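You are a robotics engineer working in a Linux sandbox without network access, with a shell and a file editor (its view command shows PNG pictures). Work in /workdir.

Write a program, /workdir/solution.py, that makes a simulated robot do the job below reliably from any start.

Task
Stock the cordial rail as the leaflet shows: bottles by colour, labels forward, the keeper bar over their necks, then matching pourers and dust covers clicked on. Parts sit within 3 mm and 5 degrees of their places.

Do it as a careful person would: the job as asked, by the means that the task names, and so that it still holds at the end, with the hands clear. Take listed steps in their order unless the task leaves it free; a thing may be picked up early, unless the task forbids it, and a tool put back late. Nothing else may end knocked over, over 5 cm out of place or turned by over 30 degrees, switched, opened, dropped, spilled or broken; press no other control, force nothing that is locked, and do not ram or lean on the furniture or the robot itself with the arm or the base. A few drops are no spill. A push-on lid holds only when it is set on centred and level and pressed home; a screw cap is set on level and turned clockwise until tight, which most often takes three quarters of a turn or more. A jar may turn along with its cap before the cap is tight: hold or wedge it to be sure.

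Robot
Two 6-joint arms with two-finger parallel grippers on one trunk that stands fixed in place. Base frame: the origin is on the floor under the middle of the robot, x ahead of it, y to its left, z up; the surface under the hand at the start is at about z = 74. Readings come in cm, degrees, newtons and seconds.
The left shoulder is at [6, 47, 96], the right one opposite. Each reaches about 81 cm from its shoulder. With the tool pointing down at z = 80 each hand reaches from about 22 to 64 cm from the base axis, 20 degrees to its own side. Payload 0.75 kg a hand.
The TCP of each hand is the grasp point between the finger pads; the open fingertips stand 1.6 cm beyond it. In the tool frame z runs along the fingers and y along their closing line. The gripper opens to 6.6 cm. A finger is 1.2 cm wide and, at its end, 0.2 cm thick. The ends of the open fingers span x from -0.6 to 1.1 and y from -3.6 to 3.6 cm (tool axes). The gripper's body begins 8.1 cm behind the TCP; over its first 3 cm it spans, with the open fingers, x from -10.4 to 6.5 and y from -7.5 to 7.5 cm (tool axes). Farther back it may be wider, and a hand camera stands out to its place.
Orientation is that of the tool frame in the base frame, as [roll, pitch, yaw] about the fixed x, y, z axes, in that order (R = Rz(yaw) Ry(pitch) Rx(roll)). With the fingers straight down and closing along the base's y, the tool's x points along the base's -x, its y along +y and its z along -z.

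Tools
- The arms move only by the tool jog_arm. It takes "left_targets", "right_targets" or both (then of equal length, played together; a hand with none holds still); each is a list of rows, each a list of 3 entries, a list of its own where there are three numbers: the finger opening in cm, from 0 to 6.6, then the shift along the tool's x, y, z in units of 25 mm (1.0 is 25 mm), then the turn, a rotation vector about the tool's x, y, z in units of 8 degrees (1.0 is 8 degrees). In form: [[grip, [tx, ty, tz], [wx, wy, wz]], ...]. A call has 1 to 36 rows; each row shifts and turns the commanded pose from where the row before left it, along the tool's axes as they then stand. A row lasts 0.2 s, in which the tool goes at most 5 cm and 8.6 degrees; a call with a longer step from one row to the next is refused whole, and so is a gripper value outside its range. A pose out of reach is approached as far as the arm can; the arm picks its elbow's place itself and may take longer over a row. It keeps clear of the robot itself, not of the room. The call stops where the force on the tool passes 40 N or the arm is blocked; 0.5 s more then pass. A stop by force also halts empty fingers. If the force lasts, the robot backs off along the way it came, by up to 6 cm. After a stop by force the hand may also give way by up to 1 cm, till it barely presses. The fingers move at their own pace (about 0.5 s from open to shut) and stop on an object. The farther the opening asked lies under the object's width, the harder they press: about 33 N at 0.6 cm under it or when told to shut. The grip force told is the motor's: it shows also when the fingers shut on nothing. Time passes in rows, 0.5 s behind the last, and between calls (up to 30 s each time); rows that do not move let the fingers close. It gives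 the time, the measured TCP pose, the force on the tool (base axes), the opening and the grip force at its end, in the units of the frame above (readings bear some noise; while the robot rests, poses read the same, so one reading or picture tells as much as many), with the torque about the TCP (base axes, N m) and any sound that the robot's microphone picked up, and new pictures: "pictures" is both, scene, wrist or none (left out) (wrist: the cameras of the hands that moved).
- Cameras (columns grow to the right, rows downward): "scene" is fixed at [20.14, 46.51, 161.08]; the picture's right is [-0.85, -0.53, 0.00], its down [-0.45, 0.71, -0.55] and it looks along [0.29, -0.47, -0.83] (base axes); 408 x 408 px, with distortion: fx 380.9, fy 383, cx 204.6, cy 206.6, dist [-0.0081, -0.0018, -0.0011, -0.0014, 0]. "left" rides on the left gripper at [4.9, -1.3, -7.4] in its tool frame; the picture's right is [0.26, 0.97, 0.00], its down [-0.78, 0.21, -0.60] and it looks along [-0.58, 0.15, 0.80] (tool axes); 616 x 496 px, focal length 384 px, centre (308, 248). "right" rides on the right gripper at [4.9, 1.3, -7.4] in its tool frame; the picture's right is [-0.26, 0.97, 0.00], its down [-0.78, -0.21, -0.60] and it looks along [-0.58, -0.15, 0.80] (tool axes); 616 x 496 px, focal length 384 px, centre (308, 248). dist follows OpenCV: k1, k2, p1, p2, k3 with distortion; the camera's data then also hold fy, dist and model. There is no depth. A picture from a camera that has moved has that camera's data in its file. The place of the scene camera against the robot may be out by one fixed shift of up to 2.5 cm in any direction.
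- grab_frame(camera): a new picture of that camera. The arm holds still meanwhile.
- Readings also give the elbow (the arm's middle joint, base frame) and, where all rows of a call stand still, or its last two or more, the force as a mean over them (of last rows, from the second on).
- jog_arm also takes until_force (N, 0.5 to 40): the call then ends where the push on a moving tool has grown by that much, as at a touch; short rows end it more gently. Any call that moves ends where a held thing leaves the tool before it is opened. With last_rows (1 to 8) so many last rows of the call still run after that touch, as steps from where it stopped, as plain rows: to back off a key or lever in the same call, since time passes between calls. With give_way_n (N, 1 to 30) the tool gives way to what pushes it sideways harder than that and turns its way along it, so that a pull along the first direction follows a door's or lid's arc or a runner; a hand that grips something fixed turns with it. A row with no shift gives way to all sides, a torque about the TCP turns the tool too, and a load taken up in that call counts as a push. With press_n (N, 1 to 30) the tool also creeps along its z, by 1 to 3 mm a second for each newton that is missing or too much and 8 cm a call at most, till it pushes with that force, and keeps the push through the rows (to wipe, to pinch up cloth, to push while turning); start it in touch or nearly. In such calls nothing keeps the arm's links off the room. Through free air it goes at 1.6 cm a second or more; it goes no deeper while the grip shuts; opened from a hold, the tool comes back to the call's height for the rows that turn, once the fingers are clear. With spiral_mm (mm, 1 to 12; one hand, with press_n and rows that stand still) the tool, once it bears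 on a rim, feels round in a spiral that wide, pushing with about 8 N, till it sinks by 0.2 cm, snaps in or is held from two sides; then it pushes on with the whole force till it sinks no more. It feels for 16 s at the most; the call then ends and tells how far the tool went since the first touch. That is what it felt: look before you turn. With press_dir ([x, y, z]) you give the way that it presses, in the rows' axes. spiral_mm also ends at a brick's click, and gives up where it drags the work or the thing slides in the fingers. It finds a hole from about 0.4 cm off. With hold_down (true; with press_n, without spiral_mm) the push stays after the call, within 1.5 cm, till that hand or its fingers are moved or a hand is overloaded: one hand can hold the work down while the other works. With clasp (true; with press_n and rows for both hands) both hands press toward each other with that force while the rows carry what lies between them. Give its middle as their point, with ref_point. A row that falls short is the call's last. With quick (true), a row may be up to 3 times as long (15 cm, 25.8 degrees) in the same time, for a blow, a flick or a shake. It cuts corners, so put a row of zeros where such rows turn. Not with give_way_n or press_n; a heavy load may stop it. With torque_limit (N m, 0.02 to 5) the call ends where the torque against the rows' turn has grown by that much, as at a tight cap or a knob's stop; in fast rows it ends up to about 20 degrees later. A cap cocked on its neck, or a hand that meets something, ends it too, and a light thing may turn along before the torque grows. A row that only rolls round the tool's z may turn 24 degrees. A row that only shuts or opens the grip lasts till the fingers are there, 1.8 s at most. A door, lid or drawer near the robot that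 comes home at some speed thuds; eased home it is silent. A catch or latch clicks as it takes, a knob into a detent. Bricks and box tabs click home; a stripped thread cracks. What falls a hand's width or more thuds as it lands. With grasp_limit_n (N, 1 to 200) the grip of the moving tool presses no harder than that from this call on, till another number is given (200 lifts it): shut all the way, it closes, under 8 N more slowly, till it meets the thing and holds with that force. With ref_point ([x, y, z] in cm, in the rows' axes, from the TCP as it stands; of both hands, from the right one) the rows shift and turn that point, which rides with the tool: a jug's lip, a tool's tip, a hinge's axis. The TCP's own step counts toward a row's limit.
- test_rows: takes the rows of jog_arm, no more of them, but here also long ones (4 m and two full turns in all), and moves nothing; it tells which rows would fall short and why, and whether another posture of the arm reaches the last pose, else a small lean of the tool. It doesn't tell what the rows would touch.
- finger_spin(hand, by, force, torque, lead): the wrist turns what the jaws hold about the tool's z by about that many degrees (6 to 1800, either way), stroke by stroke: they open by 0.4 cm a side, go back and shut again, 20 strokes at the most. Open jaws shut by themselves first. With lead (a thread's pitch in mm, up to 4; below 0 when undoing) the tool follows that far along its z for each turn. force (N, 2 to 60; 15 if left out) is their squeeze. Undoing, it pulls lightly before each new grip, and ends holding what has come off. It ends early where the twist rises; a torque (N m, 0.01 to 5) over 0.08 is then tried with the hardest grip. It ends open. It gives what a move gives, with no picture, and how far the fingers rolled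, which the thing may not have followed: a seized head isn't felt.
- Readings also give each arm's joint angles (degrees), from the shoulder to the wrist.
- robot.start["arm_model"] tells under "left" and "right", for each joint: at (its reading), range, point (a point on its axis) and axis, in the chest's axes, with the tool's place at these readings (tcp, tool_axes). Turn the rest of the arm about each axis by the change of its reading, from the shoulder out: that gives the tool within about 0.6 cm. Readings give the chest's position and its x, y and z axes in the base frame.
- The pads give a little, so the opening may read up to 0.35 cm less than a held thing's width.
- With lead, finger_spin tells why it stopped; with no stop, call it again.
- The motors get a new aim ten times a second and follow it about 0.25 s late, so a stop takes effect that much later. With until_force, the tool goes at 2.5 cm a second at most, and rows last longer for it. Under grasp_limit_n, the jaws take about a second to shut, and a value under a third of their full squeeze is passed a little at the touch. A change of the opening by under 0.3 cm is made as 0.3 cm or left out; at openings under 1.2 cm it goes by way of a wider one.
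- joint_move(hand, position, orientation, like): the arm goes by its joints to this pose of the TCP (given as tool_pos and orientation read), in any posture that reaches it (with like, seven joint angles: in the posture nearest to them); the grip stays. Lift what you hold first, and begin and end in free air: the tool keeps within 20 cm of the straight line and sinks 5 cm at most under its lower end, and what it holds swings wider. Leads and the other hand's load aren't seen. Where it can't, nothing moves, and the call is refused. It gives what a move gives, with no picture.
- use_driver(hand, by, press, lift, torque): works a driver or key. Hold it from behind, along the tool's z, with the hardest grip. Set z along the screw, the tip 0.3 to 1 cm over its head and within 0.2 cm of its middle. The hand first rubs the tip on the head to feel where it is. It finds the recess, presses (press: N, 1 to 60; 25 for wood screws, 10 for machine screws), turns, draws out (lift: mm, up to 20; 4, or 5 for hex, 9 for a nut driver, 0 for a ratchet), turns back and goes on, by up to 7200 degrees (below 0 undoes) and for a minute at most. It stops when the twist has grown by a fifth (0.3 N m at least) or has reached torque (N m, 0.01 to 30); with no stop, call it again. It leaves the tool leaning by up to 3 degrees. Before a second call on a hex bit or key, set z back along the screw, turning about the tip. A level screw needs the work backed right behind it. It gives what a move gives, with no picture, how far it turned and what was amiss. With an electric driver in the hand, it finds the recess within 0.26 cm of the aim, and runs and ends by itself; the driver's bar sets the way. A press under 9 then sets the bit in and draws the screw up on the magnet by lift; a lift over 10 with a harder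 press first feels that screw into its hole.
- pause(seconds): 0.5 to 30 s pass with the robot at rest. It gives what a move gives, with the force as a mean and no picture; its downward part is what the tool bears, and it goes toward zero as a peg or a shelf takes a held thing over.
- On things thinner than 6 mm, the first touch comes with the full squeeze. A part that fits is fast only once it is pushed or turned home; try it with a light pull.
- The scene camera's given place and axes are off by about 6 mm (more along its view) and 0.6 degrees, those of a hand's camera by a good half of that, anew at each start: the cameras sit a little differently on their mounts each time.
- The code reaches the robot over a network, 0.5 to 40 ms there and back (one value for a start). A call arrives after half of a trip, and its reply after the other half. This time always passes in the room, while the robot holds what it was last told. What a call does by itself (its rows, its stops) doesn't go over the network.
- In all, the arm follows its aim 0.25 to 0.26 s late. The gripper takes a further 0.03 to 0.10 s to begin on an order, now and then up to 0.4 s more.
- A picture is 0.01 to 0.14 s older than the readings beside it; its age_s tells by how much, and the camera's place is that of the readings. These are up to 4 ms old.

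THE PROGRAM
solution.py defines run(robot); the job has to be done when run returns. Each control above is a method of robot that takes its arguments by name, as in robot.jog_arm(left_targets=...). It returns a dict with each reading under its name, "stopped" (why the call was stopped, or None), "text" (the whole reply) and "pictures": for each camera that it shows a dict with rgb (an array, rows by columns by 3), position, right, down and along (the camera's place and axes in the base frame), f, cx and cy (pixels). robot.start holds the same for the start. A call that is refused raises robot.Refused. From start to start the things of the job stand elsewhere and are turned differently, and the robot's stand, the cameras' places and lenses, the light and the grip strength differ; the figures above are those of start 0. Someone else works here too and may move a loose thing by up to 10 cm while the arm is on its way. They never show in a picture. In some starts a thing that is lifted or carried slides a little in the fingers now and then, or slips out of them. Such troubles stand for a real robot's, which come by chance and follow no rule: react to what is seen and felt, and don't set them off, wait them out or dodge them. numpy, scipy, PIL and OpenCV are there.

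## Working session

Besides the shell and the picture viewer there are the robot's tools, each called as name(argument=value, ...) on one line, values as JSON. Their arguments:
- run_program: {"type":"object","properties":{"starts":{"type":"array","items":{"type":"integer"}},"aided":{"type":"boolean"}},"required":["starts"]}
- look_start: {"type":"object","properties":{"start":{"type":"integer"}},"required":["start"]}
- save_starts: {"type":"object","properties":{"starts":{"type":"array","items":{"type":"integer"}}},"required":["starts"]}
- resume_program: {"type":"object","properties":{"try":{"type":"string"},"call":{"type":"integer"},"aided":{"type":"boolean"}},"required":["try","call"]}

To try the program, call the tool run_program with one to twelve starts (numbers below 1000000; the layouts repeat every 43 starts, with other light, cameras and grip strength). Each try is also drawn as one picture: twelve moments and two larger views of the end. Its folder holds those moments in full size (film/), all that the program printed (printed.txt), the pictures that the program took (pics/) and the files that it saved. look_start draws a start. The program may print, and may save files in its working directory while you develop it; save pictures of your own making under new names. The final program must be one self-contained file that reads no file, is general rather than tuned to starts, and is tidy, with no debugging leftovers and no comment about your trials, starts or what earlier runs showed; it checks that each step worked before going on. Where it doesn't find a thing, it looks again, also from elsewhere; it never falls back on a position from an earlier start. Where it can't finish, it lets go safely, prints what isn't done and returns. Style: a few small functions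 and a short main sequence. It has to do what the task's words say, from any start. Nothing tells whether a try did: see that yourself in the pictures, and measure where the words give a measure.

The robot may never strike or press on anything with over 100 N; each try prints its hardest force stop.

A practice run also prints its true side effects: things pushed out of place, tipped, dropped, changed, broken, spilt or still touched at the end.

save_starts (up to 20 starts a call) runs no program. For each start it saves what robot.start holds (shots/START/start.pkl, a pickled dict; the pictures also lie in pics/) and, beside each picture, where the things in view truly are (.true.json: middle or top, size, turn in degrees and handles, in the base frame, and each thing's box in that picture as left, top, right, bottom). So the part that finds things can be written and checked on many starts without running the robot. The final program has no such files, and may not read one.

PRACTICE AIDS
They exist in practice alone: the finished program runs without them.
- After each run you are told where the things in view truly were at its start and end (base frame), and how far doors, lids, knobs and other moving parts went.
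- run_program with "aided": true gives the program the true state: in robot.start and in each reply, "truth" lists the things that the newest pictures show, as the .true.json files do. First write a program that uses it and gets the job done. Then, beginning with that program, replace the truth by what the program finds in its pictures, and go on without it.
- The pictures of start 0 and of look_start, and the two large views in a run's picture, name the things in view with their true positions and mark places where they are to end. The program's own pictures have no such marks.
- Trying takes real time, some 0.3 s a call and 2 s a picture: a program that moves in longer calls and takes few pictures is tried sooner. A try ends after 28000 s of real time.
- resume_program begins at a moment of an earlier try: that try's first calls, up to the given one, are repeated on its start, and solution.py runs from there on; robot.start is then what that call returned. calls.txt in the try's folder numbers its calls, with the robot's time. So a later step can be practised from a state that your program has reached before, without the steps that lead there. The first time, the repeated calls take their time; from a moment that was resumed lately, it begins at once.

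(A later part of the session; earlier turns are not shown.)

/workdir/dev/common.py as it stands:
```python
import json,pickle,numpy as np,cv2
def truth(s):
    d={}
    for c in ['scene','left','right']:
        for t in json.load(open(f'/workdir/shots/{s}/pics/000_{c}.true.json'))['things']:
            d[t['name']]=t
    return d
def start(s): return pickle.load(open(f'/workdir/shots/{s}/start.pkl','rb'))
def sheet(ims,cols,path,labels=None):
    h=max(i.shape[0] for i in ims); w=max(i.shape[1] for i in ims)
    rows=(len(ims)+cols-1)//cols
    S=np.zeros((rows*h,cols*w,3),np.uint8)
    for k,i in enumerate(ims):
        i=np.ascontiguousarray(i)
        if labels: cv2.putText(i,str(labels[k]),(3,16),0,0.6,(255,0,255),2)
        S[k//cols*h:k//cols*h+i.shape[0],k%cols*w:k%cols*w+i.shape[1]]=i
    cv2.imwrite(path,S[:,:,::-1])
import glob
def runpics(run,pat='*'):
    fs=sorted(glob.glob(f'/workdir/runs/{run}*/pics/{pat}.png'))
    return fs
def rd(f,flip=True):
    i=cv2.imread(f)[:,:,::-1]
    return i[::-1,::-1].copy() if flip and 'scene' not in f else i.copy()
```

```bash
cd /workdir/dev; python3 - <<'E'
from kin import *
log=pickle.load(open('../runs/011_start7/log.pkl','rb'))
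k=[i for i,l in enumerate(log) if l.get('tag')==('above',1)][0]
for l in log[k-5:k+6]+log[-8:]: print(l.get('tag'),l['cmd'][:3,3],l['r']['right_tool_pos'],l['r']['right_orientation'],l['r']['right_joint angles'],l['r']['time'],[ (k,v) for k,v in l['r'].items() if not k.startswith(('left_','right_','chest','time','stopped'))])
E
grep -n -i "short\|reach" ../runs/011_start7/calls.txt | head; sed -n 143,148p ../runs/011_start7/calls.txt | cut -c1-400
```

```text
('pressn', 0, 10) [ 38.  -38.   77.5] [37.92, -38.05, 75.53] [-179.9, -0.2, -165.0] [15.8, 23.8, 0.0, 124.7, -0.2, 31.8, 0.9] 184.6 [("right joints allow a turn about the tool's z of", [170.0, -170.0])]
('pressn', 0, 20) [ 38.  -38.   77.5] [37.93, -38.05, 75.51] [-179.9, -0.2, -165.0] [15.7, 23.8, 0.0, 124.7, -0.2, 31.7, 0.9] 187.1 [("right joints allow a turn about the tool's z of", [170.0, -170.0])]
('pressn', 0, 30) [ 38.  -38.   77.5] [37.94, -38.06, 75.49] [-179.9, -0.1, -165.0] [15.7, 23.8, 0.0, 124.8, -0.2, 31.6, 0.9] 189.6 [("right joints allow a turn about the tool's z of", [170.0, -170.0])]
('up', 0) [ 38. -38.  95.] [37.46, -38.17, 92.82] [-179.8, -2.0, -165.0] [15.8, 0.8, 0.0, 115.1, -0.2, 66.1, 0.8] 191.5 [("right joints allow a turn about the tool's z of", [170.0, -170.0])]
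None [ 62. -36.  95.] [61.18, -35.45, 93.14] [-179.9, 47.9, -169.7] [12.4, 20.1, 0.0, 101.1, -8.5, 11.1, 9.7] 193.4 [("right joints allow a turn about the tool's z of", [170.0, -190.0])]
('above', 1) [ 62. -36.  80.] [61.95, -35.77, 87.73] [179.8, 49.0, -169.5] [11.6, 27.0, 0.0, 102.8, -25.6, 1.5, 26.3] 194.8 [('right hand out of reach, approached as far as the arm can', "row 3 (row 3: the arm can't take that pose from this posture; short by 2.6 cm and 0.0 degrees)"), ("right joints allow a turn about the tool's z of", [170.0, -290.0])]
('press', 1) [ 62.  -36.   79.5] [61.95, -35.78, 87.27] [179.7, 48.9, -169.4] [11.5, 27.6, 0.0, 102.8, -25.7, 0.9, 26.2] 195.9 [("right joints allow a turn about the tool's z of", [170.0, -350.0])]
('press', 1) [ 62. -36.  79.] [61.92, -35.69, 86.61] [179.4, 48.7, -169.5] [11.5, 28.4, 0.0, 102.8, -25.7, 0.2, 26.2] 197.0 [("right joints allow a turn about the tool's z of", [300.0, -250.0])]
('press', 1) [ 62.  -36.   78.5] [61.9, -35.65, 86.17] [179.1, 48.6, -169.6] [11.4, 28.9, 0.0, 102.9, -24.7, -0.4, 25.2] 198.1 [("right joints allow a turn about the tool's z of", [240.0, -210.0])]
('press', 1) [ 62. -36.  78.] [61.88, -35.79, 85.65] [178.9, 48.6, -169.7] [11.2, 29.5, 0.0, 103.1, -20.8, -1.3, 21.4] 199.2 [("right joints allow a turn about the tool's z of", [200.0, -220.0])]
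('press', 1) [ 62.  -36.   77.5] [61.82, -35.77, 85.08] [178.7, 48.5, -169.8] [11.2, 30.1, 0.0, 103.4, -16.5, -2.0, 17.1] 200.4 [("right joints allow a turn about the tool's z of", [190.0, -210.0])]
('release', 1) [ 62.  -36.   73.2] [61.46, -35.93, 79.62] [179.3, 47.4, -169.4] [11.2, 37.1, 0.0, 103.6, -1.6, -8.1, 2.0] 241.5 [("right joints allow a turn about the tool's z of", [170.0, -180.0])]
None [ 62. -36.  90.] [61.31, -36.42, 84.75] [179.3, 46.6, -170.2] [10.8, 29.7, 0.0, 103.8, -5.9, 0.0, 6.5] 242.9 [('right hand out of reach, approached as far as the arm can', "row 3 (row 3: the arm can't take that pose from this posture; short by 2.9 cm and 0.0 degrees)"), ("right joints allow a turn about the tool's z of", [350.0, -350.0])]
('above', 1) [ 61.12 -35.61  76.27] [61.12, -35.61, 76.27] [178.9, 48.0, -169.8] [11.6, 41.8, 0.0, 103.6, -0.2, -13.4, 1.1] 244.6 [("right joints allow a turn about the tool's z of", [170.0, -180.0]), ('stops so far', '1, the hardest at 42 N')]
('pressn', 1, 5) [ 61.12 -35.61  76.27] [61.26, -35.69, 76.26] [178.8, 48.6, -169.5] [11.4, 42.1, 0.0, 103.6, -2.1, -14.3, 2.6] 247.1 [("right joints allow a turn about the tool's z of", [170.0, -180.0]), ('stops so far', '1, the hardest at 42 N')]
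('pressn', 1, 10) [ 61.12 -35.61  76.27] [61.33, -35.65, 76.24] [178.6, 48.8, -169.7] [11.4, 42.3, 0.0, 103.6, -2.1, -14.6, 2.7] 249.6 [("right joints allow a turn about the tool's z of", [170.0, -180.0]), ('stops so far', '1, the hardest at 42 N')]
('pressn', 1, 20) [ 61.12 -35.61  76.27] [61.45, -35.64, 76.18] [178.5, 49.4, -169.8] [11.4, 42.5, 0.0, 103.5, -2.0, -15.3, 2.7] 252.1 [("right joints allow a turn about the tool's z of", [170.0, -180.0]), ('stops so far', '1, the hardest at 42 N')]
('pressn', 1, 30) [ 61.57 -35.59  76.29] [61.57, -35.59, 76.29] [178.6, 49.9, -169.7] [11.4, 42.7, 0.0, 103.4, -2.3, -15.9, 2.8] 253.2 [("right joints allow a turn about the tool's z of", [170.0, -180.0]), ('stops so far', '2, the hardest at 42 N')]
('up', 1) [ 62. -36.  95.] [61.76, -36.13, 93.48] [179.8, 48.3, -170.3] [11.4, 20.5, 0.0, 100.1, -5.6, 11.2, 6.5] 255.2 [("right joints allow a turn about the tool's z of", [170.0, -180.0]), ('stops so far', '2, the hardest at 42 N')]
143 184.6 s jog_arm
144 187.1 s jog_arm
145 189.6 s jog_arm
146 191.5 s jog_arm
147 193.4 s jog_arm
148 194.8 s jog_arm
```

```bash
mkdir -p /workdir/sol; cd /workdir; cat > sol/a_geo.py <<'E'
"""Stock the cordial rail: bottles, keeper bar, pourers, dust covers. Units: cm, degrees, newtons."""
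import cv2
import numpy as np
from scipy.ndimage import map_coordinates
from scipy.spatial.transform import Rotation

inv, norm = np.linalg.inv, np.linalg.norm
UP = np.array([0., 0., 1.])


class Failed(Exception):
    """A step did not work; the message says which."""


# ---------------------------------------------------------------- geometry

def turn(axis, angle):
    """Poses (4 x 4) turned about a coordinate axis; angle may be an array."""
    a = np.radians(angle)
    M = np.tile(np.eye(4), np.shape(a) + (1, 1))
    i, j = (axis + 1) % 3, (axis + 2) % 3
    M[..., i, i] = M[..., j, j] = np.cos(a)
    M[..., j, i] = np.sin(a)
    M[..., i, j] = -np.sin(a)
    return M


def shift(x=0., y=0., z=0.):
    M = np.eye(4)
    M[:3, 3] = x, y, z
    return M


def twist(v):
    """The pose of a rotation vector followed by a shift."""
    M = shift(*v[3:6])
    M[:3, :3] = cv2.Rodrigues(np.radians(np.array(v[:3], float)))[0]
    return M


def untwist(M):
    return np.r_[np.degrees(Rotation.from_matrix(M[:3, :3]).as_rotvec()), M[:3, 3]]


def apply(M, points):
    return points @ np.swapaxes(M[..., :3, :3], -1, -2) + M[..., None, :3, 3]


def tool_pose(point, heading=0., tilt=0., roll=0.):
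    """The tool at a point, its fingers leaning from straight down toward a heading."""
    return shift(*point) @ turn(2, heading) @ turn(1, 180 - tilt) @ turn(2, roll)


def blend(A, B, t):
    """The pose part way along the straight line from A to B."""
    return A @ twist(untwist(inv(A) @ B) * t)


def jacobian(f, x, h=1e-3):
    r = f(x)
    return r, np.array([(f(x + h * e) - r) / h for e in np.eye(len(x))]).T


def wrap(angle):
    return (angle + 180) % 360 - 180


# -------------------------------------------------------------- kinematics

UPPER, FORE, HAND = (5.955, 0, 30.), 30., 19.98
LOW, HIGH = np.array([-170, -95, 24, -168, 14, -168]), np.array([170, 66, 160, 168, 120, 168])


def shoulder(side):
    """side is -1 for the left arm and 1 for the right."""
    return np.array([6., -47. * side, 96.])


def links(side, q):
    """The poses of elbow, wrist and tool at these joint angles."""
    q = np.moveaxis(q, -1, 0)
    elbow = shift(*shoulder(side)) @ turn(2, side * q[0]) @ turn(1, q[1]) @ shift(*UPPER)
    wrist = elbow @ turn(1, q[2]) @ shift(z=FORE)
    return elbow, wrist, wrist @ turn(2, side * q[3]) @ turn(1, q[4]) @ turn(2, side * q[5]) @ shift(z=HAND)


def forward(side, q):
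    return links(side, q)[2]


def inverse(side, M):
    """Joint angles for tool poses, with the elbow up; NaN where a pose is out of reach."""
    x, y, z = np.moveaxis(M[..., :3, 3] - HAND * M[..., :3, 2] - shoulder(side), -1, 0)
    a, crank, d = norm(UPPER), np.arctan2(UPPER[0], UPPER[2]), np.sqrt(x * x + y * y + z * z)
    with np.errstate(invalid='ignore'):
        q3 = np.degrees(np.arccos((d * d - a * a - FORE ** 2) / (2 * a * FORE)) + crank)
        q2 = np.degrees(np.arctan2(np.hypot(x, y), z) - np.arccos((d * d + a * a - FORE ** 2) / (2 * a * d)) - crank)
    q1 = np.degrees(np.arctan2(y, x))
    W = turn(1, -q2 - q3) @ turn(2, -q1) @ M
    q4, q5, q6 = np.degrees([np.arctan2(W[..., 1, 2], W[..., 0, 2]), np.arccos(np.clip(W[..., 2, 2], -1, 1)),
                             np.arctan2(W[..., 2, 1], -W[..., 2, 0])])
    return np.stack([side * q1, q2, q3, side * q4, q5, side * q6], -1)

E
cat > dev/t_servo.py <<'E'
import pickle
np.set_printoptions(precision=2,suppress=True,linewidth=200)
PLAY=np.array([.18,.45,.25,.12,.15,.22])
class Arm:
    def __init__(s,robot,name):
        s.robot,s.name,s.side=robot,name,1 if name=='right' else -1
        s.opening=6.6;s.read(robot.start);s.cmd=s.reading;s.bias=np.zeros(6);s.dir=np.zeros(6);s.log=[]
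    def read(s,r):
        s.reply=r;s.reading=shift(*r[s.name+'_tool_pos']);s.reading[:3,:3]=Rotation.from_euler('xyz',r[s.name+'_orientation'],degrees=True).as_matrix()
        s.q=inverse(s.side,s.reading)
    def send(s,qs,**k):
        rows=[];q0=s.q
        for M in forward(s.side,np.array(qs)):
            v=untwist(inv(s.cmd)@M);s.cmd=M;rows.append([s.opening,list(v[3:]/2.5),list(v[:3]/8)])
        for i in range(0,len(rows),36):
            r=s.robot.jog_arm(**{s.name+'_targets':rows[i:i+36]},**k);s.read(r)
            if r['stopped'] or any('out of reach' in a for a in r): print('STOP',r['stopped'],[v for a,v in r.items() if 'out of reach' in a]);s.cmd=s.reading;break
        s.log.append(dict(q0=q0,q=s.q,c=inverse(s.side,s.cmd),n=len(rows),f=r[s.name+'_force'],mf=r.get(s.name+'_mean force'),t=r[s.name+'_torque'],tag=None))
    def swing(s,q):
        q0=inverse(s.side,s.cmd);n=1
        while 1:
            qs=np.linspace(q0,q,n+1);M=forward(s.side,qs);d=np.array([untwist(inv(a)@b) for a,b in zip(M,M[1:])])
            if norm(d[:,:3],axis=1).max()<8 and norm(d[:,3:],axis=1).max()<4: break
            n+=1
        s.send(list(qs[1:])+[q])
def run(robot):
    L=Arm(robot,'left');R=Arm(robot,'right');rng=np.random.default_rng(0);pics=[]
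    for A,y in((L,25),(R,-25)):
        M=tool_pose([35,y,104]);A.read(robot.joint_move(hand=A.name,position=list(M[:3,3]),orientation=list(Rotation.from_matrix(M[:3,:3]).as_euler('xyz',degrees=True))));A.cmd=M
    # pictures of the left hand
    C=np.eye(4);C[:3,:3]=[[-.256,-.776,-.577],[.967,-.205,-.153],[0,-.597,.802]];C[:3,3]=4.857,1.286,-7.37
    R.swing(inverse(1,tool_pose([40,-12,108],85,58)))
    for roll,w in((0,6.6),(90,6.6),(90,1.5),(0,1.5),(-90,3),(150,3)):
        L.opening=w;L.swing(inverse(-1,tool_pose([42,12,100],-45,0,roll-45 if roll!=150 else 135)));L.send([inverse(-1,L.cmd)]*3)
        p=robot.grab_frame(camera='right')['pictures']['right'];pics.append((p,L.reading,R.reading,w))
    R.swing(inverse(1,tool_pose([35,-25,104])))
    for k in range(14):
        while 1:
            M=tool_pose([rng.uniform(38,62),rng.uniform(-5,25),rng.uniform(98,102)],rng.uniform(-90,10),rng.uniform(0,65),rng.choice([0,180]));q=inverse(-1,M)
            if (q>LOW).all() and (q<HIGH).all(): break
        L.swing(q)
        for d in(1,-1):
            L.send([q+d*1.6]*3);L.log[-1]['tag']=('edge',k,d)
            c=q+d*1.6
            for st in(.1,.1,.05,.05,.2): c=c+d*st;L.send([c]*2);L.log[-1]['tag']=('step',k,d,st)
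    pickle.dump((L.log,pics),open('log.pkl','wb'))
E
cat sol/a_geo.py dev/t_servo.py > solution.py
```

```text
(no output)
```

run_program(starts=[7,10], aided=true)

```text
start 7: the program crashed; ended at 51 s after 31 calls; force stops 0; side effects: none; picture: runs/012_start7/film.png
truly, at the start (base frame, cm): cordial rail middle [45.9, 6.5, 81.1], turned -166.0 degrees; keeper bar middle [47.7, -7.8, 76.2], turned -6.0 degrees; apple cordial bottle middle [39.3, 44.4, 81.8], turned -85.0 degrees; cherry cordial bottle middle [49.0, 36.8, 81.8], turned -85.0 degrees; lemon cordial bottle middle [48.2, 45.2, 81.8], turned -85.0 degrees; blueberry cordial bottle middle [40.0, 36.0, 81.8], turned -85.0 degrees; green pourer middle [49.9, -14.6, 78.3], turned -96.0 degrees; green dust cover middle [39.2, -19.8, 75.5], turned 123.0 degrees; red pourer middle [34.9, -10.8, 76.1], turned 67.0 degrees; red dust cover middle [55.2, -21.4, 76.9], turned -96.0 degrees; yellow pourer middle [63.2, -18.9, 75.3], turned -38.0 degrees; yellow dust cover middle [45.8, -18.8, 75.5], turned 149.0 degrees; blue pourer middle [44.0, -14.0, 78.3], turned -96.0 degrees; blue dust cover middle [51.3, -21.0, 75.5], turned 174.0 degrees; pourer board middle [47.0, -14.3, 75.4], turned -96.0 degrees; bottle board middle [44.1, 40.6, 74.6], turned -85.0 degrees
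truly, at the end (base frame, cm): cordial rail middle [45.9, 6.5, 81.1], turned -166.0 degrees; keeper bar middle [47.7, -7.8, 76.2], turned -6.0 degrees; apple cordial bottle middle [39.3, 44.4, 81.8], turned -85.0 degrees; cherry cordial bottle middle [49.0, 36.8, 81.8], turned -85.0 degrees; lemon cordial bottle middle [48.2, 45.2, 81.8], turned -85.0 degrees; blueberry cordial bottle middle [40.0, 36.0, 81.8], turned -85.0 degrees; green pourer middle [49.9, -14.6, 78.3], turned -96.0 degrees; green dust cover middle [39.2, -19.8, 75.5], turned 123.0 degrees; red pourer middle [34.9, -10.8, 76.1], turned 67.0 degrees; red dust cover middle [55.2, -21.4, 76.9], turned -96.0 degrees; yellow pourer middle [63.2, -18.9, 75.3], turned -38.0 degrees; yellow dust cover middle [45.8, -18.8, 75.5], turned 149.0 degrees; blue pourer middle [44.0, -14.0, 78.3], turned -96.0 degrees; blue dust cover middle [51.3, -21.0, 75.5], turned 174.0 degrees; pourer board middle [47.0, -14.3, 75.4], turned -96.0 degrees; cordial rail leaflet middle [85.3, 4.5, 87.3], turned -94.0 degrees
Traceback (most recent call last):
  File "solution.py", line 146, in run
    L.send([q+d*1.6]*3);L.log[-1]['tag']=('edge',k,d)
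    ~~~~~~^^^^^^^^^^^^^
  File "solution.py", line 119, in send
    r=s.robot.jog_arm(**{s.name+'_targets':rows[i:i+36]},**k);s.read(r)
Refused: row 1 steps farther than a row can; nothing moved

start 10: the program crashed; ended at 51 s after 31 calls; force stops 0; side effects: none; picture: runs/012_start10/film.png
truly, at the start (base frame, cm): cordial rail middle [51.2, 8.8, 81.1], turned 116.0 degrees; keeper bar middle [50.4, -13.8, 76.2], turned 2.0 degrees; apple cordial bottle middle [45.4, 40.8, 81.8], turned -77.0 degrees; cherry cordial bottle middle [56.0, 34.6, 81.8], turned -77.0 degrees; lemon cordial bottle middle [54.2, 42.8, 81.8], turned -77.0 degrees; blueberry cordial bottle middle [47.2, 32.6, 81.8], turned -77.0 degrees; green pourer middle [53.7, -20.2, 78.3], turned -88.0 degrees; green dust cover middle [39.8, -26.3, 75.5], turned 100.0 degrees; red pourer middle [33.8, -14.4, 75.9], turned -117.0 degrees; red dust cover middle [57.6, -24.9, 75.5], turned 156.0 degrees; yellow pourer middle [63.3, -17.7, 76.1], turned 89.0 degrees; yellow dust cover middle [44.2, -25.4, 75.5], turned 81.0 degrees; blue pourer middle [47.7, -20.4, 78.3], turned -88.0 degrees; blue dust cover middle [53.3, -24.3, 75.5], turned 133.0 degrees; pourer board middle [50.7, -20.3, 75.4], turned -88.0 degrees; bottle board middle [50.7, 37.7, 74.6], turned -77.0 degrees
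truly, at the end (base frame, cm): cordial rail middle [51.2, 8.8, 81.1], turned 116.0 degrees; keeper bar middle [50.4, -13.8, 76.2], turned 2.0 degrees; apple cordial bottle middle [45.4, 40.8, 81.8], turned -77.0 degrees; cherry cordial bottle middle [56.0, 34.6, 81.8], turned -77.0 degrees; lemon cordial bottle middle [54.2, 42.8, 81.8], turned -77.0 degrees; blueberry cordial bottle middle [47.2, 32.6, 81.8], turned -77.0 degrees; green pourer middle [53.7, -20.2, 78.3], turned -88.0 degrees; green dust cover middle [39.8, -26.3, 75.5], turned 100.0 degrees; red pourer middle [33.8, -14.4, 75.9], turned -117.0 degrees; red dust cover middle [57.6, -24.9, 75.5], turned 156.0 degrees; yellow pourer middle [63.3, -17.7, 76.1], turned 89.0 degrees; yellow dust cover middle [44.2, -25.4, 75.5], turned 81.0 degrees; blue pourer middle [47.7, -20.4, 78.3], turned -88.0 degrees; blue dust cover middle [53.3, -24.3, 75.5], turned 133.0 degrees; pourer board middle [50.7, -20.3, 75.4], turned -88.0 degrees; cordial rail leaflet middle [85.5, 0.6, 87.3], turned -95.0 degrees
Traceback (most recent call last):
  File "solution.py", line 146, in run
    L.send([q+d*1.6]*3);L.log[-1]['tag']=('edge',k,d)
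    ~~~~~~^^^^^^^^^^^^^
  File "solution.py", line 119, in send
    r=s.robot.jog_arm(**{s.name+'_targets':rows[i:i+36]},**k);s.read(r)
Refused: row 1 steps farther than a row can; nothing moved
```

```bash
cd /workdir; sed -i 's/L.send(\[q+d\*1.6\]\*3)/L.send([q,q+d*1.2,q+d*1.2,q+d*1.2])/; s/c=q+d\*1.6/c=q+d*1.2/' dev/t_servo.py; cat sol/a_geo.py dev/t_servo.py > solution.py
```

```text
(no output)
```

run_program(starts=[7], aided=true)

```text
start 7: the program ran to its end; ended at 284 s after 207 calls; force stops 0; side effects: none; picture: runs/013_start7/film.png
truly, at the start (base frame, cm): cordial rail middle [45.9, 6.5, 81.1], turned -166.0 degrees; keeper bar middle [47.7, -7.8, 76.2], turned -6.0 degrees; apple cordial bottle middle [39.3, 44.4, 81.8], turned -85.0 degrees; cherry cordial bottle middle [49.0, 36.8, 81.8], turned -85.0 degrees; lemon cordial bottle middle [48.2, 45.2, 81.8], turned -85.0 degrees; blueberry cordial bottle middle [40.0, 36.0, 81.8], turned -85.0 degrees; green pourer middle [49.9, -14.6, 78.3], turned -96.0 degrees; green dust cover middle [39.2, -19.8, 75.5], turned 123.0 degrees; red pourer middle [34.9, -10.8, 76.1], turned 67.0 degrees; red dust cover middle [55.2, -21.4, 76.9], turned -96.0 degrees; yellow pourer middle [63.2, -18.9, 75.3], turned -38.0 degrees; yellow dust cover middle [45.8, -18.8, 75.5], turned 149.0 degrees; blue pourer middle [44.0, -14.0, 78.3], turned -96.0 degrees; blue dust cover middle [51.3, -21.0, 75.5], turned 174.0 degrees; pourer board middle [47.0, -14.3, 75.4], turned -96.0 degrees; bottle board middle [44.1, 40.6, 74.6], turned -85.0 degrees
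truly, at the end (base frame, cm): cordial rail middle [45.9, 6.5, 81.1], turned -166.0 degrees; keeper bar middle [47.7, -7.8, 76.2], turned -6.0 degrees; apple cordial bottle middle [39.3, 44.4, 81.8], turned -85.0 degrees; cherry cordial bottle middle [49.0, 36.8, 81.8], turned -85.0 degrees; lemon cordial bottle middle [48.2, 45.2, 81.8], turned -85.0 degrees; blueberry cordial bottle middle [40.0, 36.0, 81.8], turned -85.0 degrees; green pourer middle [49.9, -14.6, 78.3], turned -96.0 degrees; green dust cover middle [39.2, -19.8, 75.5], turned 123.0 degrees; red pourer middle [34.9, -10.8, 76.1], turned 67.0 degrees; red dust cover middle [55.2, -21.4, 76.9], turned -96.0 degrees; yellow pourer middle [63.2, -18.9, 75.3], turned -38.0 degrees; yellow dust cover middle [45.8, -18.8, 75.5], turned 149.0 degrees; blue pourer middle [44.0, -14.0, 78.3], turned -96.0 degrees; blue dust cover middle [51.3, -21.0, 75.5], turned 174.0 degrees; pourer board middle [47.0, -14.3, 75.4], turned -96.0 degrees; cordial rail leaflet middle [85.3, 4.5, 87.3], turned -94.0 degrees
```

```bash
cd /workdir/dev; python3 - <<'E'
from kin import *
from common import *
log,pics=pickle.load(open('../runs/013_start7/log.pkl','rb'))
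sheet([p[0]['rgb'][::-1,::-1] for p in pics],3,'../tmp/a.png')
for k in range(14):
    a=np.array([l['c']-l['q'] for l in log if l['tag'] and l['tag'][1]==k and l['tag'][2]==1]);b=np.array([l['c']-l['q'] for l in log if l['tag'] and l['tag'][1]==k and l['tag'][2]==-1])
    q=[l['q'] for l in log if l['tag'] and l['tag'][1]==k][0]
    print(q.round(),'mid',(a.mean(0)+b.mean(0))/2,'half',(a.mean(0)-b.mean(0))/2,'sd',(a.std(0)+b.std(0))/2)
for l in log:
    if l['tag'] and l['tag'][1] in(2,): print(l['tag'],l['q']-l['q0'],l['c']-l['q'])
E
```

```text
[ 32.  45.  55.  52.  61. 106.] mid [ 0.04 -1.4  -0.65  0.26  0.11  0.03] half [0.22 0.75 0.42 0.15 0.01 0.24] sd [0.08 0.11 0.1  0.1  0.15 0.18]
[ 46.  21.  92. -56.  47. -97.] mid [ 0.03 -1.14 -0.56 -0.5  -0.08  0.22] half [0.33 0.65 0.26 0.02 0.2  0.04] sd [0.07 0.11 0.07 0.21 0.11 0.13]
[ 42.   7. 101.  -4.  66.  27.] mid [-0.06 -0.86 -0.58 -0.05 -0.11 -0.06] half [0.25 0.7  0.2  0.03 0.23 0.4 ] sd [0.09 0.05 0.14 0.08 0.14 0.13]
[ 28.  19. 102.  92.  23.  78.] mid [-0.1  -1.06 -0.78  0.23  0.33 -0.16] half [0.07 0.8  0.18 0.02 0.08 0.03] sd [0.09 0.12 0.1  0.54 0.13 0.48]
[  43.   23.   78.   -4.   62. -166.] mid [ 0.06 -1.38 -0.34  0.01 -0.22  0.06] half [0.23 0.81 0.05 0.04 0.24 0.2 ] sd [0.07 0.08 0.2  0.11 0.17 0.16]
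[33. 24. 75.  1. 80.  5.] mid [-0.1  -1.16 -0.5   0.05 -0.09 -0.19] half [0.25 0.73 0.21 0.05 0.26 0.39] sd [0.06 0.06 0.11 0.09 0.13 0.09]
[ 48.  35.  51.   2.  95. 161.] mid [-0.08 -1.46 -0.19 -0.01 -0.19 -0.11] half [ 0.29  0.84 -0.18 -0.01  0.25  0.46] sd [0.07 0.08 0.16 0.07 0.22 0.1 ]
[ 52.  28.  76.  11.  38. -13.] mid [ 0.01 -1.58 -0.29 -0.01 -0.39 -0.17] half [ 0.16  0.63  0.4   0.13 -0.04 -0.1 ] sd [0.09 0.08 0.11 0.31 0.15 0.25]
[ 19.   6. 108.  45.  57.  98.] mid [-0.16 -1.   -0.36  0.31  0.05 -0.21] half [0.19 0.36 0.57 0.16 0.06 0.17] sd [0.07 0.12 0.12 0.12 0.13 0.15]
[ 23.   6. 107.  28.  37. 139.] mid [-0.19 -0.81 -0.63  0.45 -0.03 -0.48] half [ 0.23  0.44  0.47 -0.06  0.    0.14] sd [0.07 0.1  0.17 0.25 0.23 0.16]
[26. 32. 66. -6. 55. 14.] mid [-0.22 -1.41 -0.3   0.15 -0.48 -0.41] half [ 0.24  0.86 -0.06 -0.01  0.23  0.34] sd [0.06 0.07 0.13 0.07 0.2  0.12]
[  46.   31.   80.  -57.   28. -110.] mid [-0.23 -1.38 -0.54 -0.12 -0.38 -0.14] half [ 0.1   0.75  0.3   0.31 -0.01 -0.32] sd [0.09 0.07 0.15 0.33 0.11 0.24]
[42. 22. 72.  1. 90. 49.] mid [-0.18 -1.35 -0.1  -0.08 -0.38 -0.2 ] half [0.27 0.68 0.23 0.03 0.15 0.45] sd [0.07 0.07 0.11 0.13 0.12 0.05]
[ 35.  28.  87. -63.  39. -94.] mid [-0.17 -1.3  -0.54 -0.52 -0.23  0.06] half [ 0.11  0.62  0.38  0.05 -0.1  -0.03] sd [0.08 0.07 0.12 0.37 0.16 0.32]
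('edge', 2, 1) [0.69 0.02 1.1  1.14 1.04 0.96] [ 0.36 -0.21 -0.33 -0.11  0.28  0.48]
('step', 2, 1, 0.1) [ 0.25  0.1   0.11 -0.02  0.24  0.16] [ 0.21 -0.21 -0.34  0.    0.14  0.42]
('step', 2, 1, 0.1) [0.24 0.09 0.2  0.14 0.09 0.39] [ 0.07 -0.21 -0.44 -0.04  0.15  0.13]
('step', 2, 1, 0.05) [-0.02 -0.01  0.08  0.01  0.15 -0.12] [ 0.14 -0.15 -0.47 -0.    0.05  0.3 ]
('step', 2, 1, 0.05) [ 0.    0.01  0.02 -0.   -0.04  0.  ] [ 0.19 -0.11 -0.45  0.05  0.14  0.35]
('step', 2, 1, 0.2) [0.18 0.16 0.   0.27 0.39 0.17] [ 0.21 -0.07 -0.25 -0.02 -0.05  0.38]
('edge', 2, -1) [-2.3  -1.46 -2.13 -2.78 -2.73 -1.91] [-0.38 -1.51 -1.01 -0.14 -0.22 -0.61]
('step', 2, -1, 0.1) [-0.01 -0.08 -0.08 -0.39 -0.23 -0.05] [-0.47 -1.53 -1.04  0.14 -0.08 -0.67]
('step', 2, -1, 0.1) [-0.32 -0.03 -0.38  0.2   0.11 -0.44] [-0.25 -1.6  -0.76 -0.16 -0.29 -0.33]
('step', 2, -1, 0.05) [-0.05 -0.1  -0.1  -0.12 -0.08 -0.01] [-0.25 -1.55 -0.71 -0.09 -0.26 -0.37]
('step', 2, -1, 0.05) [-0.1   0.01 -0.25  0.04  0.23 -0.14] [-0.2  -1.61 -0.51 -0.17 -0.54 -0.28]
('step', 2, -1, 0.2) [-0.09 -0.31 -0.07 -0.34 -0.14  0.03] [-0.31 -1.51 -0.64 -0.03 -0.6  -0.5 ]
```

View /workdir/tmp/a.png

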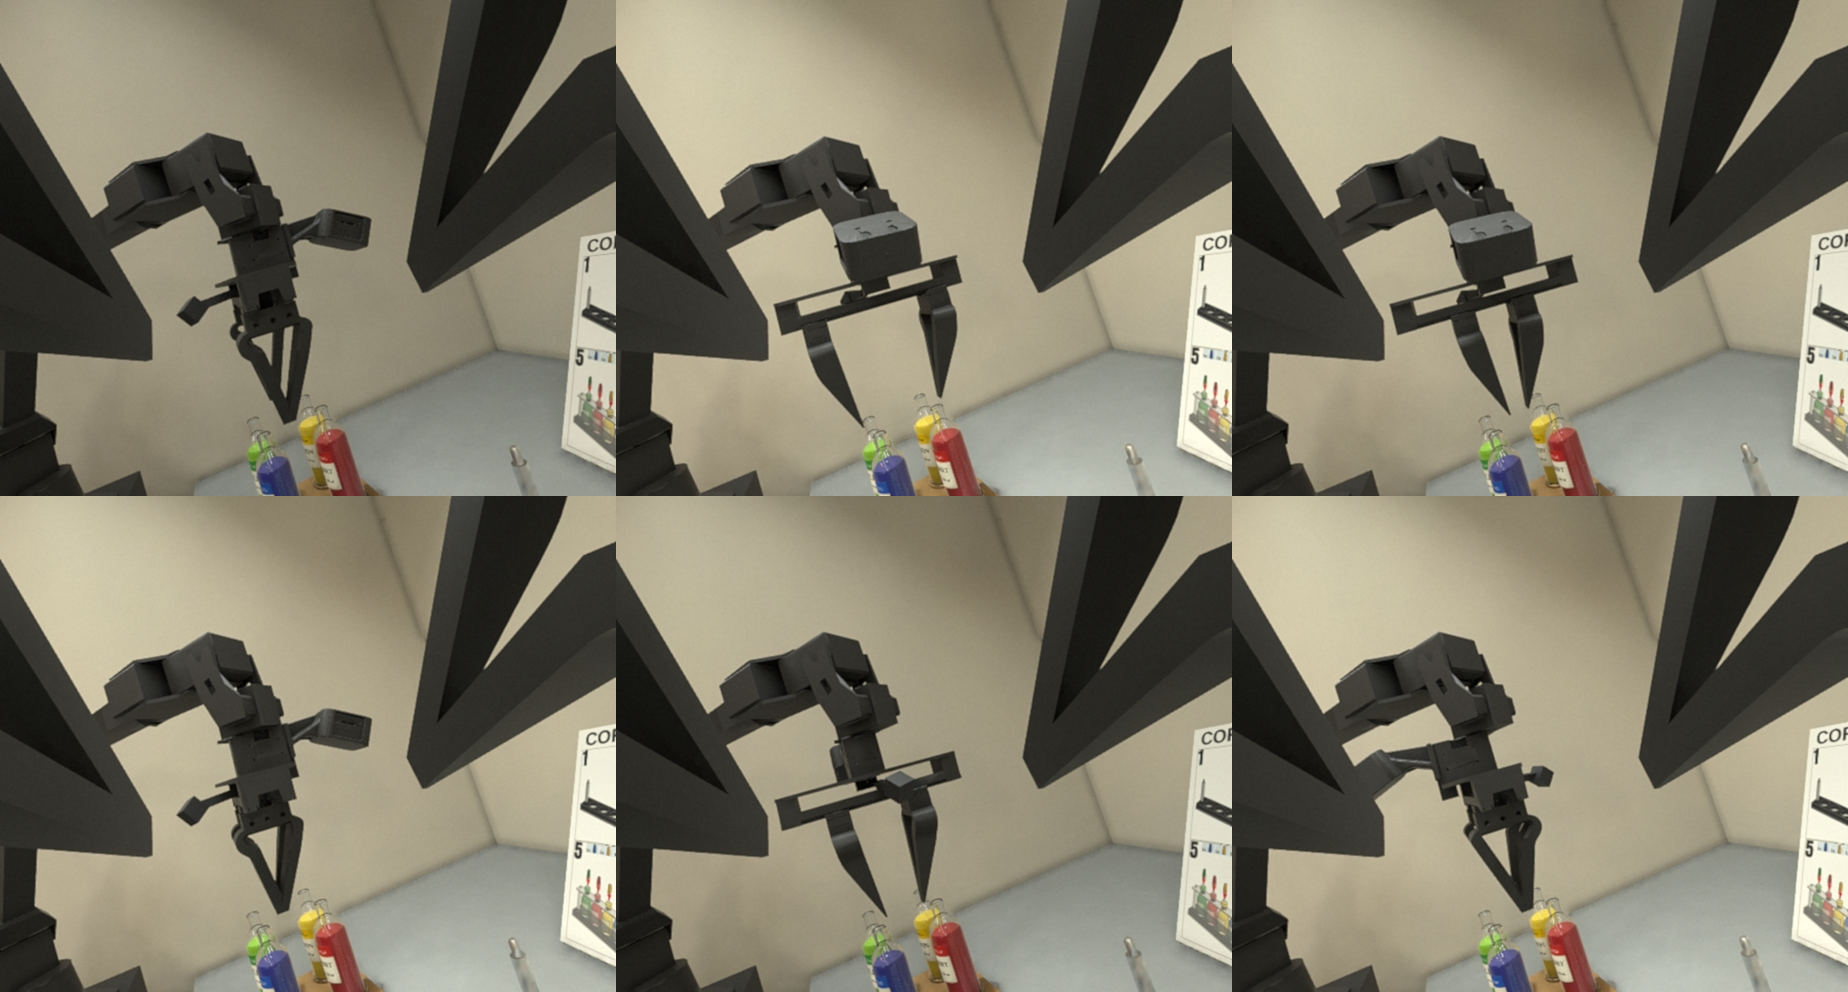

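```bash
cd /workdir/dev; python3 - <<'E'
from common import *
import collections
np.set_printoptions(precision=1,suppress=True,linewidth=200)
D=collections.defaultdict(list)
for s in range(43):
    for k,t in truth(s).items():
        if 'cordial bottle' in k or 'pourer' in k and 'board' not in k or 'cover' in k: continue
        D[k].append(t['centre']+t['size']+[t['yaw']])
for k,v in D.items(): v=np.array(v);print(k,len(v),v.min(0),v.max(0))
P=np.array([start(s)['left_tool_pos']+start(s)['right_tool_pos']+start(s)['left_orientation'][:2] for s in range(43)]);print(P.min(0),P.max(0))
print({(start(s)['pictures'][h]['f'],start(s)['pictures'][h]['cx'],start(s)['pictures'][h]['cy']) for s in range(43) for h in('left','right')})
print(start(0)['pictures']['left'].keys(), start(0)['pictures']['left']['right'],start(0)['pictures']['left']['position'])
E
timeout 300 python3 fing.py | tail -12 | cut -c1-600
```

```text
cordial rail 43 [  41.    -5.7   81.1   29.6    7.2   14.2 -178. ] [ 57.8  22.4  81.1  29.6   7.2  14.2 171. ]
keeper bar 43 [ 40.5 -15.7  76.2  29.4   3.8   0.5  -9. ] [55.1 -4.5 76.2 29.4  3.8  0.5 11. ]
pourer board 41 [ 40.5 -22.2  75.4  18.   30.    2.8 -99. ] [ 54.9 -11.   75.4  18.   30.    2.8 -79. ]
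bottle board 33 [  41.3   32.    74.6   16.    17.     1.3 -114. ] [ 52.1  47.2  74.6  16.   17.    1.3 -62. ]
sugar tin 3 [ 53.5 -51.   74.9   4.7   4.7   1.9 -90. ] [ 58.5 -51.   74.9   4.7   4.7   1.9 -90. ]
[ 26.4   5.9  96.1  26.  -73.3  99.  178.9  -1. ] [ 40.   23.3 108.3  38.5  -5.3 108.5 179.3  -0.6]
{(384.0, 308.0, 248.0)}
dict_keys(['position', 'right', 'down', 'along', 'f', 'cx', 'cy', 'age_s', 'rgb']) [-0.3  1.   0. ] [ 34.   14.1 103.7]
2 [0.824, 0.235, -0.146, -0.007, 1.662, -1.818, 0.453, 1.364, 1.365, -0.0] [0.08 0.95] 0.3017241379310345
2 [0.823, 0.235, -0.147, -0.006, 1.662, -1.819, 0.453, 1.364, 1.364, -0.0] [0.08 0.95] 0.3017241379310345
[[-0.09  0.09  0.06 -0.17  0.09 -0.28 -0.2 ]
 [-0.03 -0.01  0.14 -0.37 -0.07  0.24 -0.12]
 [ 0.08 -0.   -0.25 -0.04 -0.03 -0.04  0.04]
 [-0.11  0.15 -0.19  0.04  0.19 -0.15  0.08]
 [ 0.19 -0.29 -0.21  0.14 -0.05 -0.33 -0.1 ]
 [-0.03  0.2  -0.09 -0.18 -0.05 -0.16 -0.08]]
sd [0.11 0.11 0.17 0.21 0.19 0.32 0.03] mean L [ 0.   -0.04 -0.01  0.03  0.01 -0.06 -0.  ] mean R [ 0.    0.02 -0.06 -0.05  0.01  0.09  0.  ] max [0.36 0.29 0.49 0.47 0.51 0.75 0.2 ]
[0.3  0.31 0.34 0.4  0.41 0.45 0.53 0.59 0.59 0.65]
nominal cam [[[0.256, -0.776, -0.577, 4.857], [0.967, 0.205, 0.153, -1.286], [-0.0, -0.597, 0.802, -7.369]], [[-0.256, -0.776, -0.577, 4.858], [0.967, -0.206, -0.153, 1.291], [0.0, -0.597, 0.802, -7.382]]]
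true cam pos sd [0.23 0.17 0.26] given sd [0.04 0.04 0.02]
```

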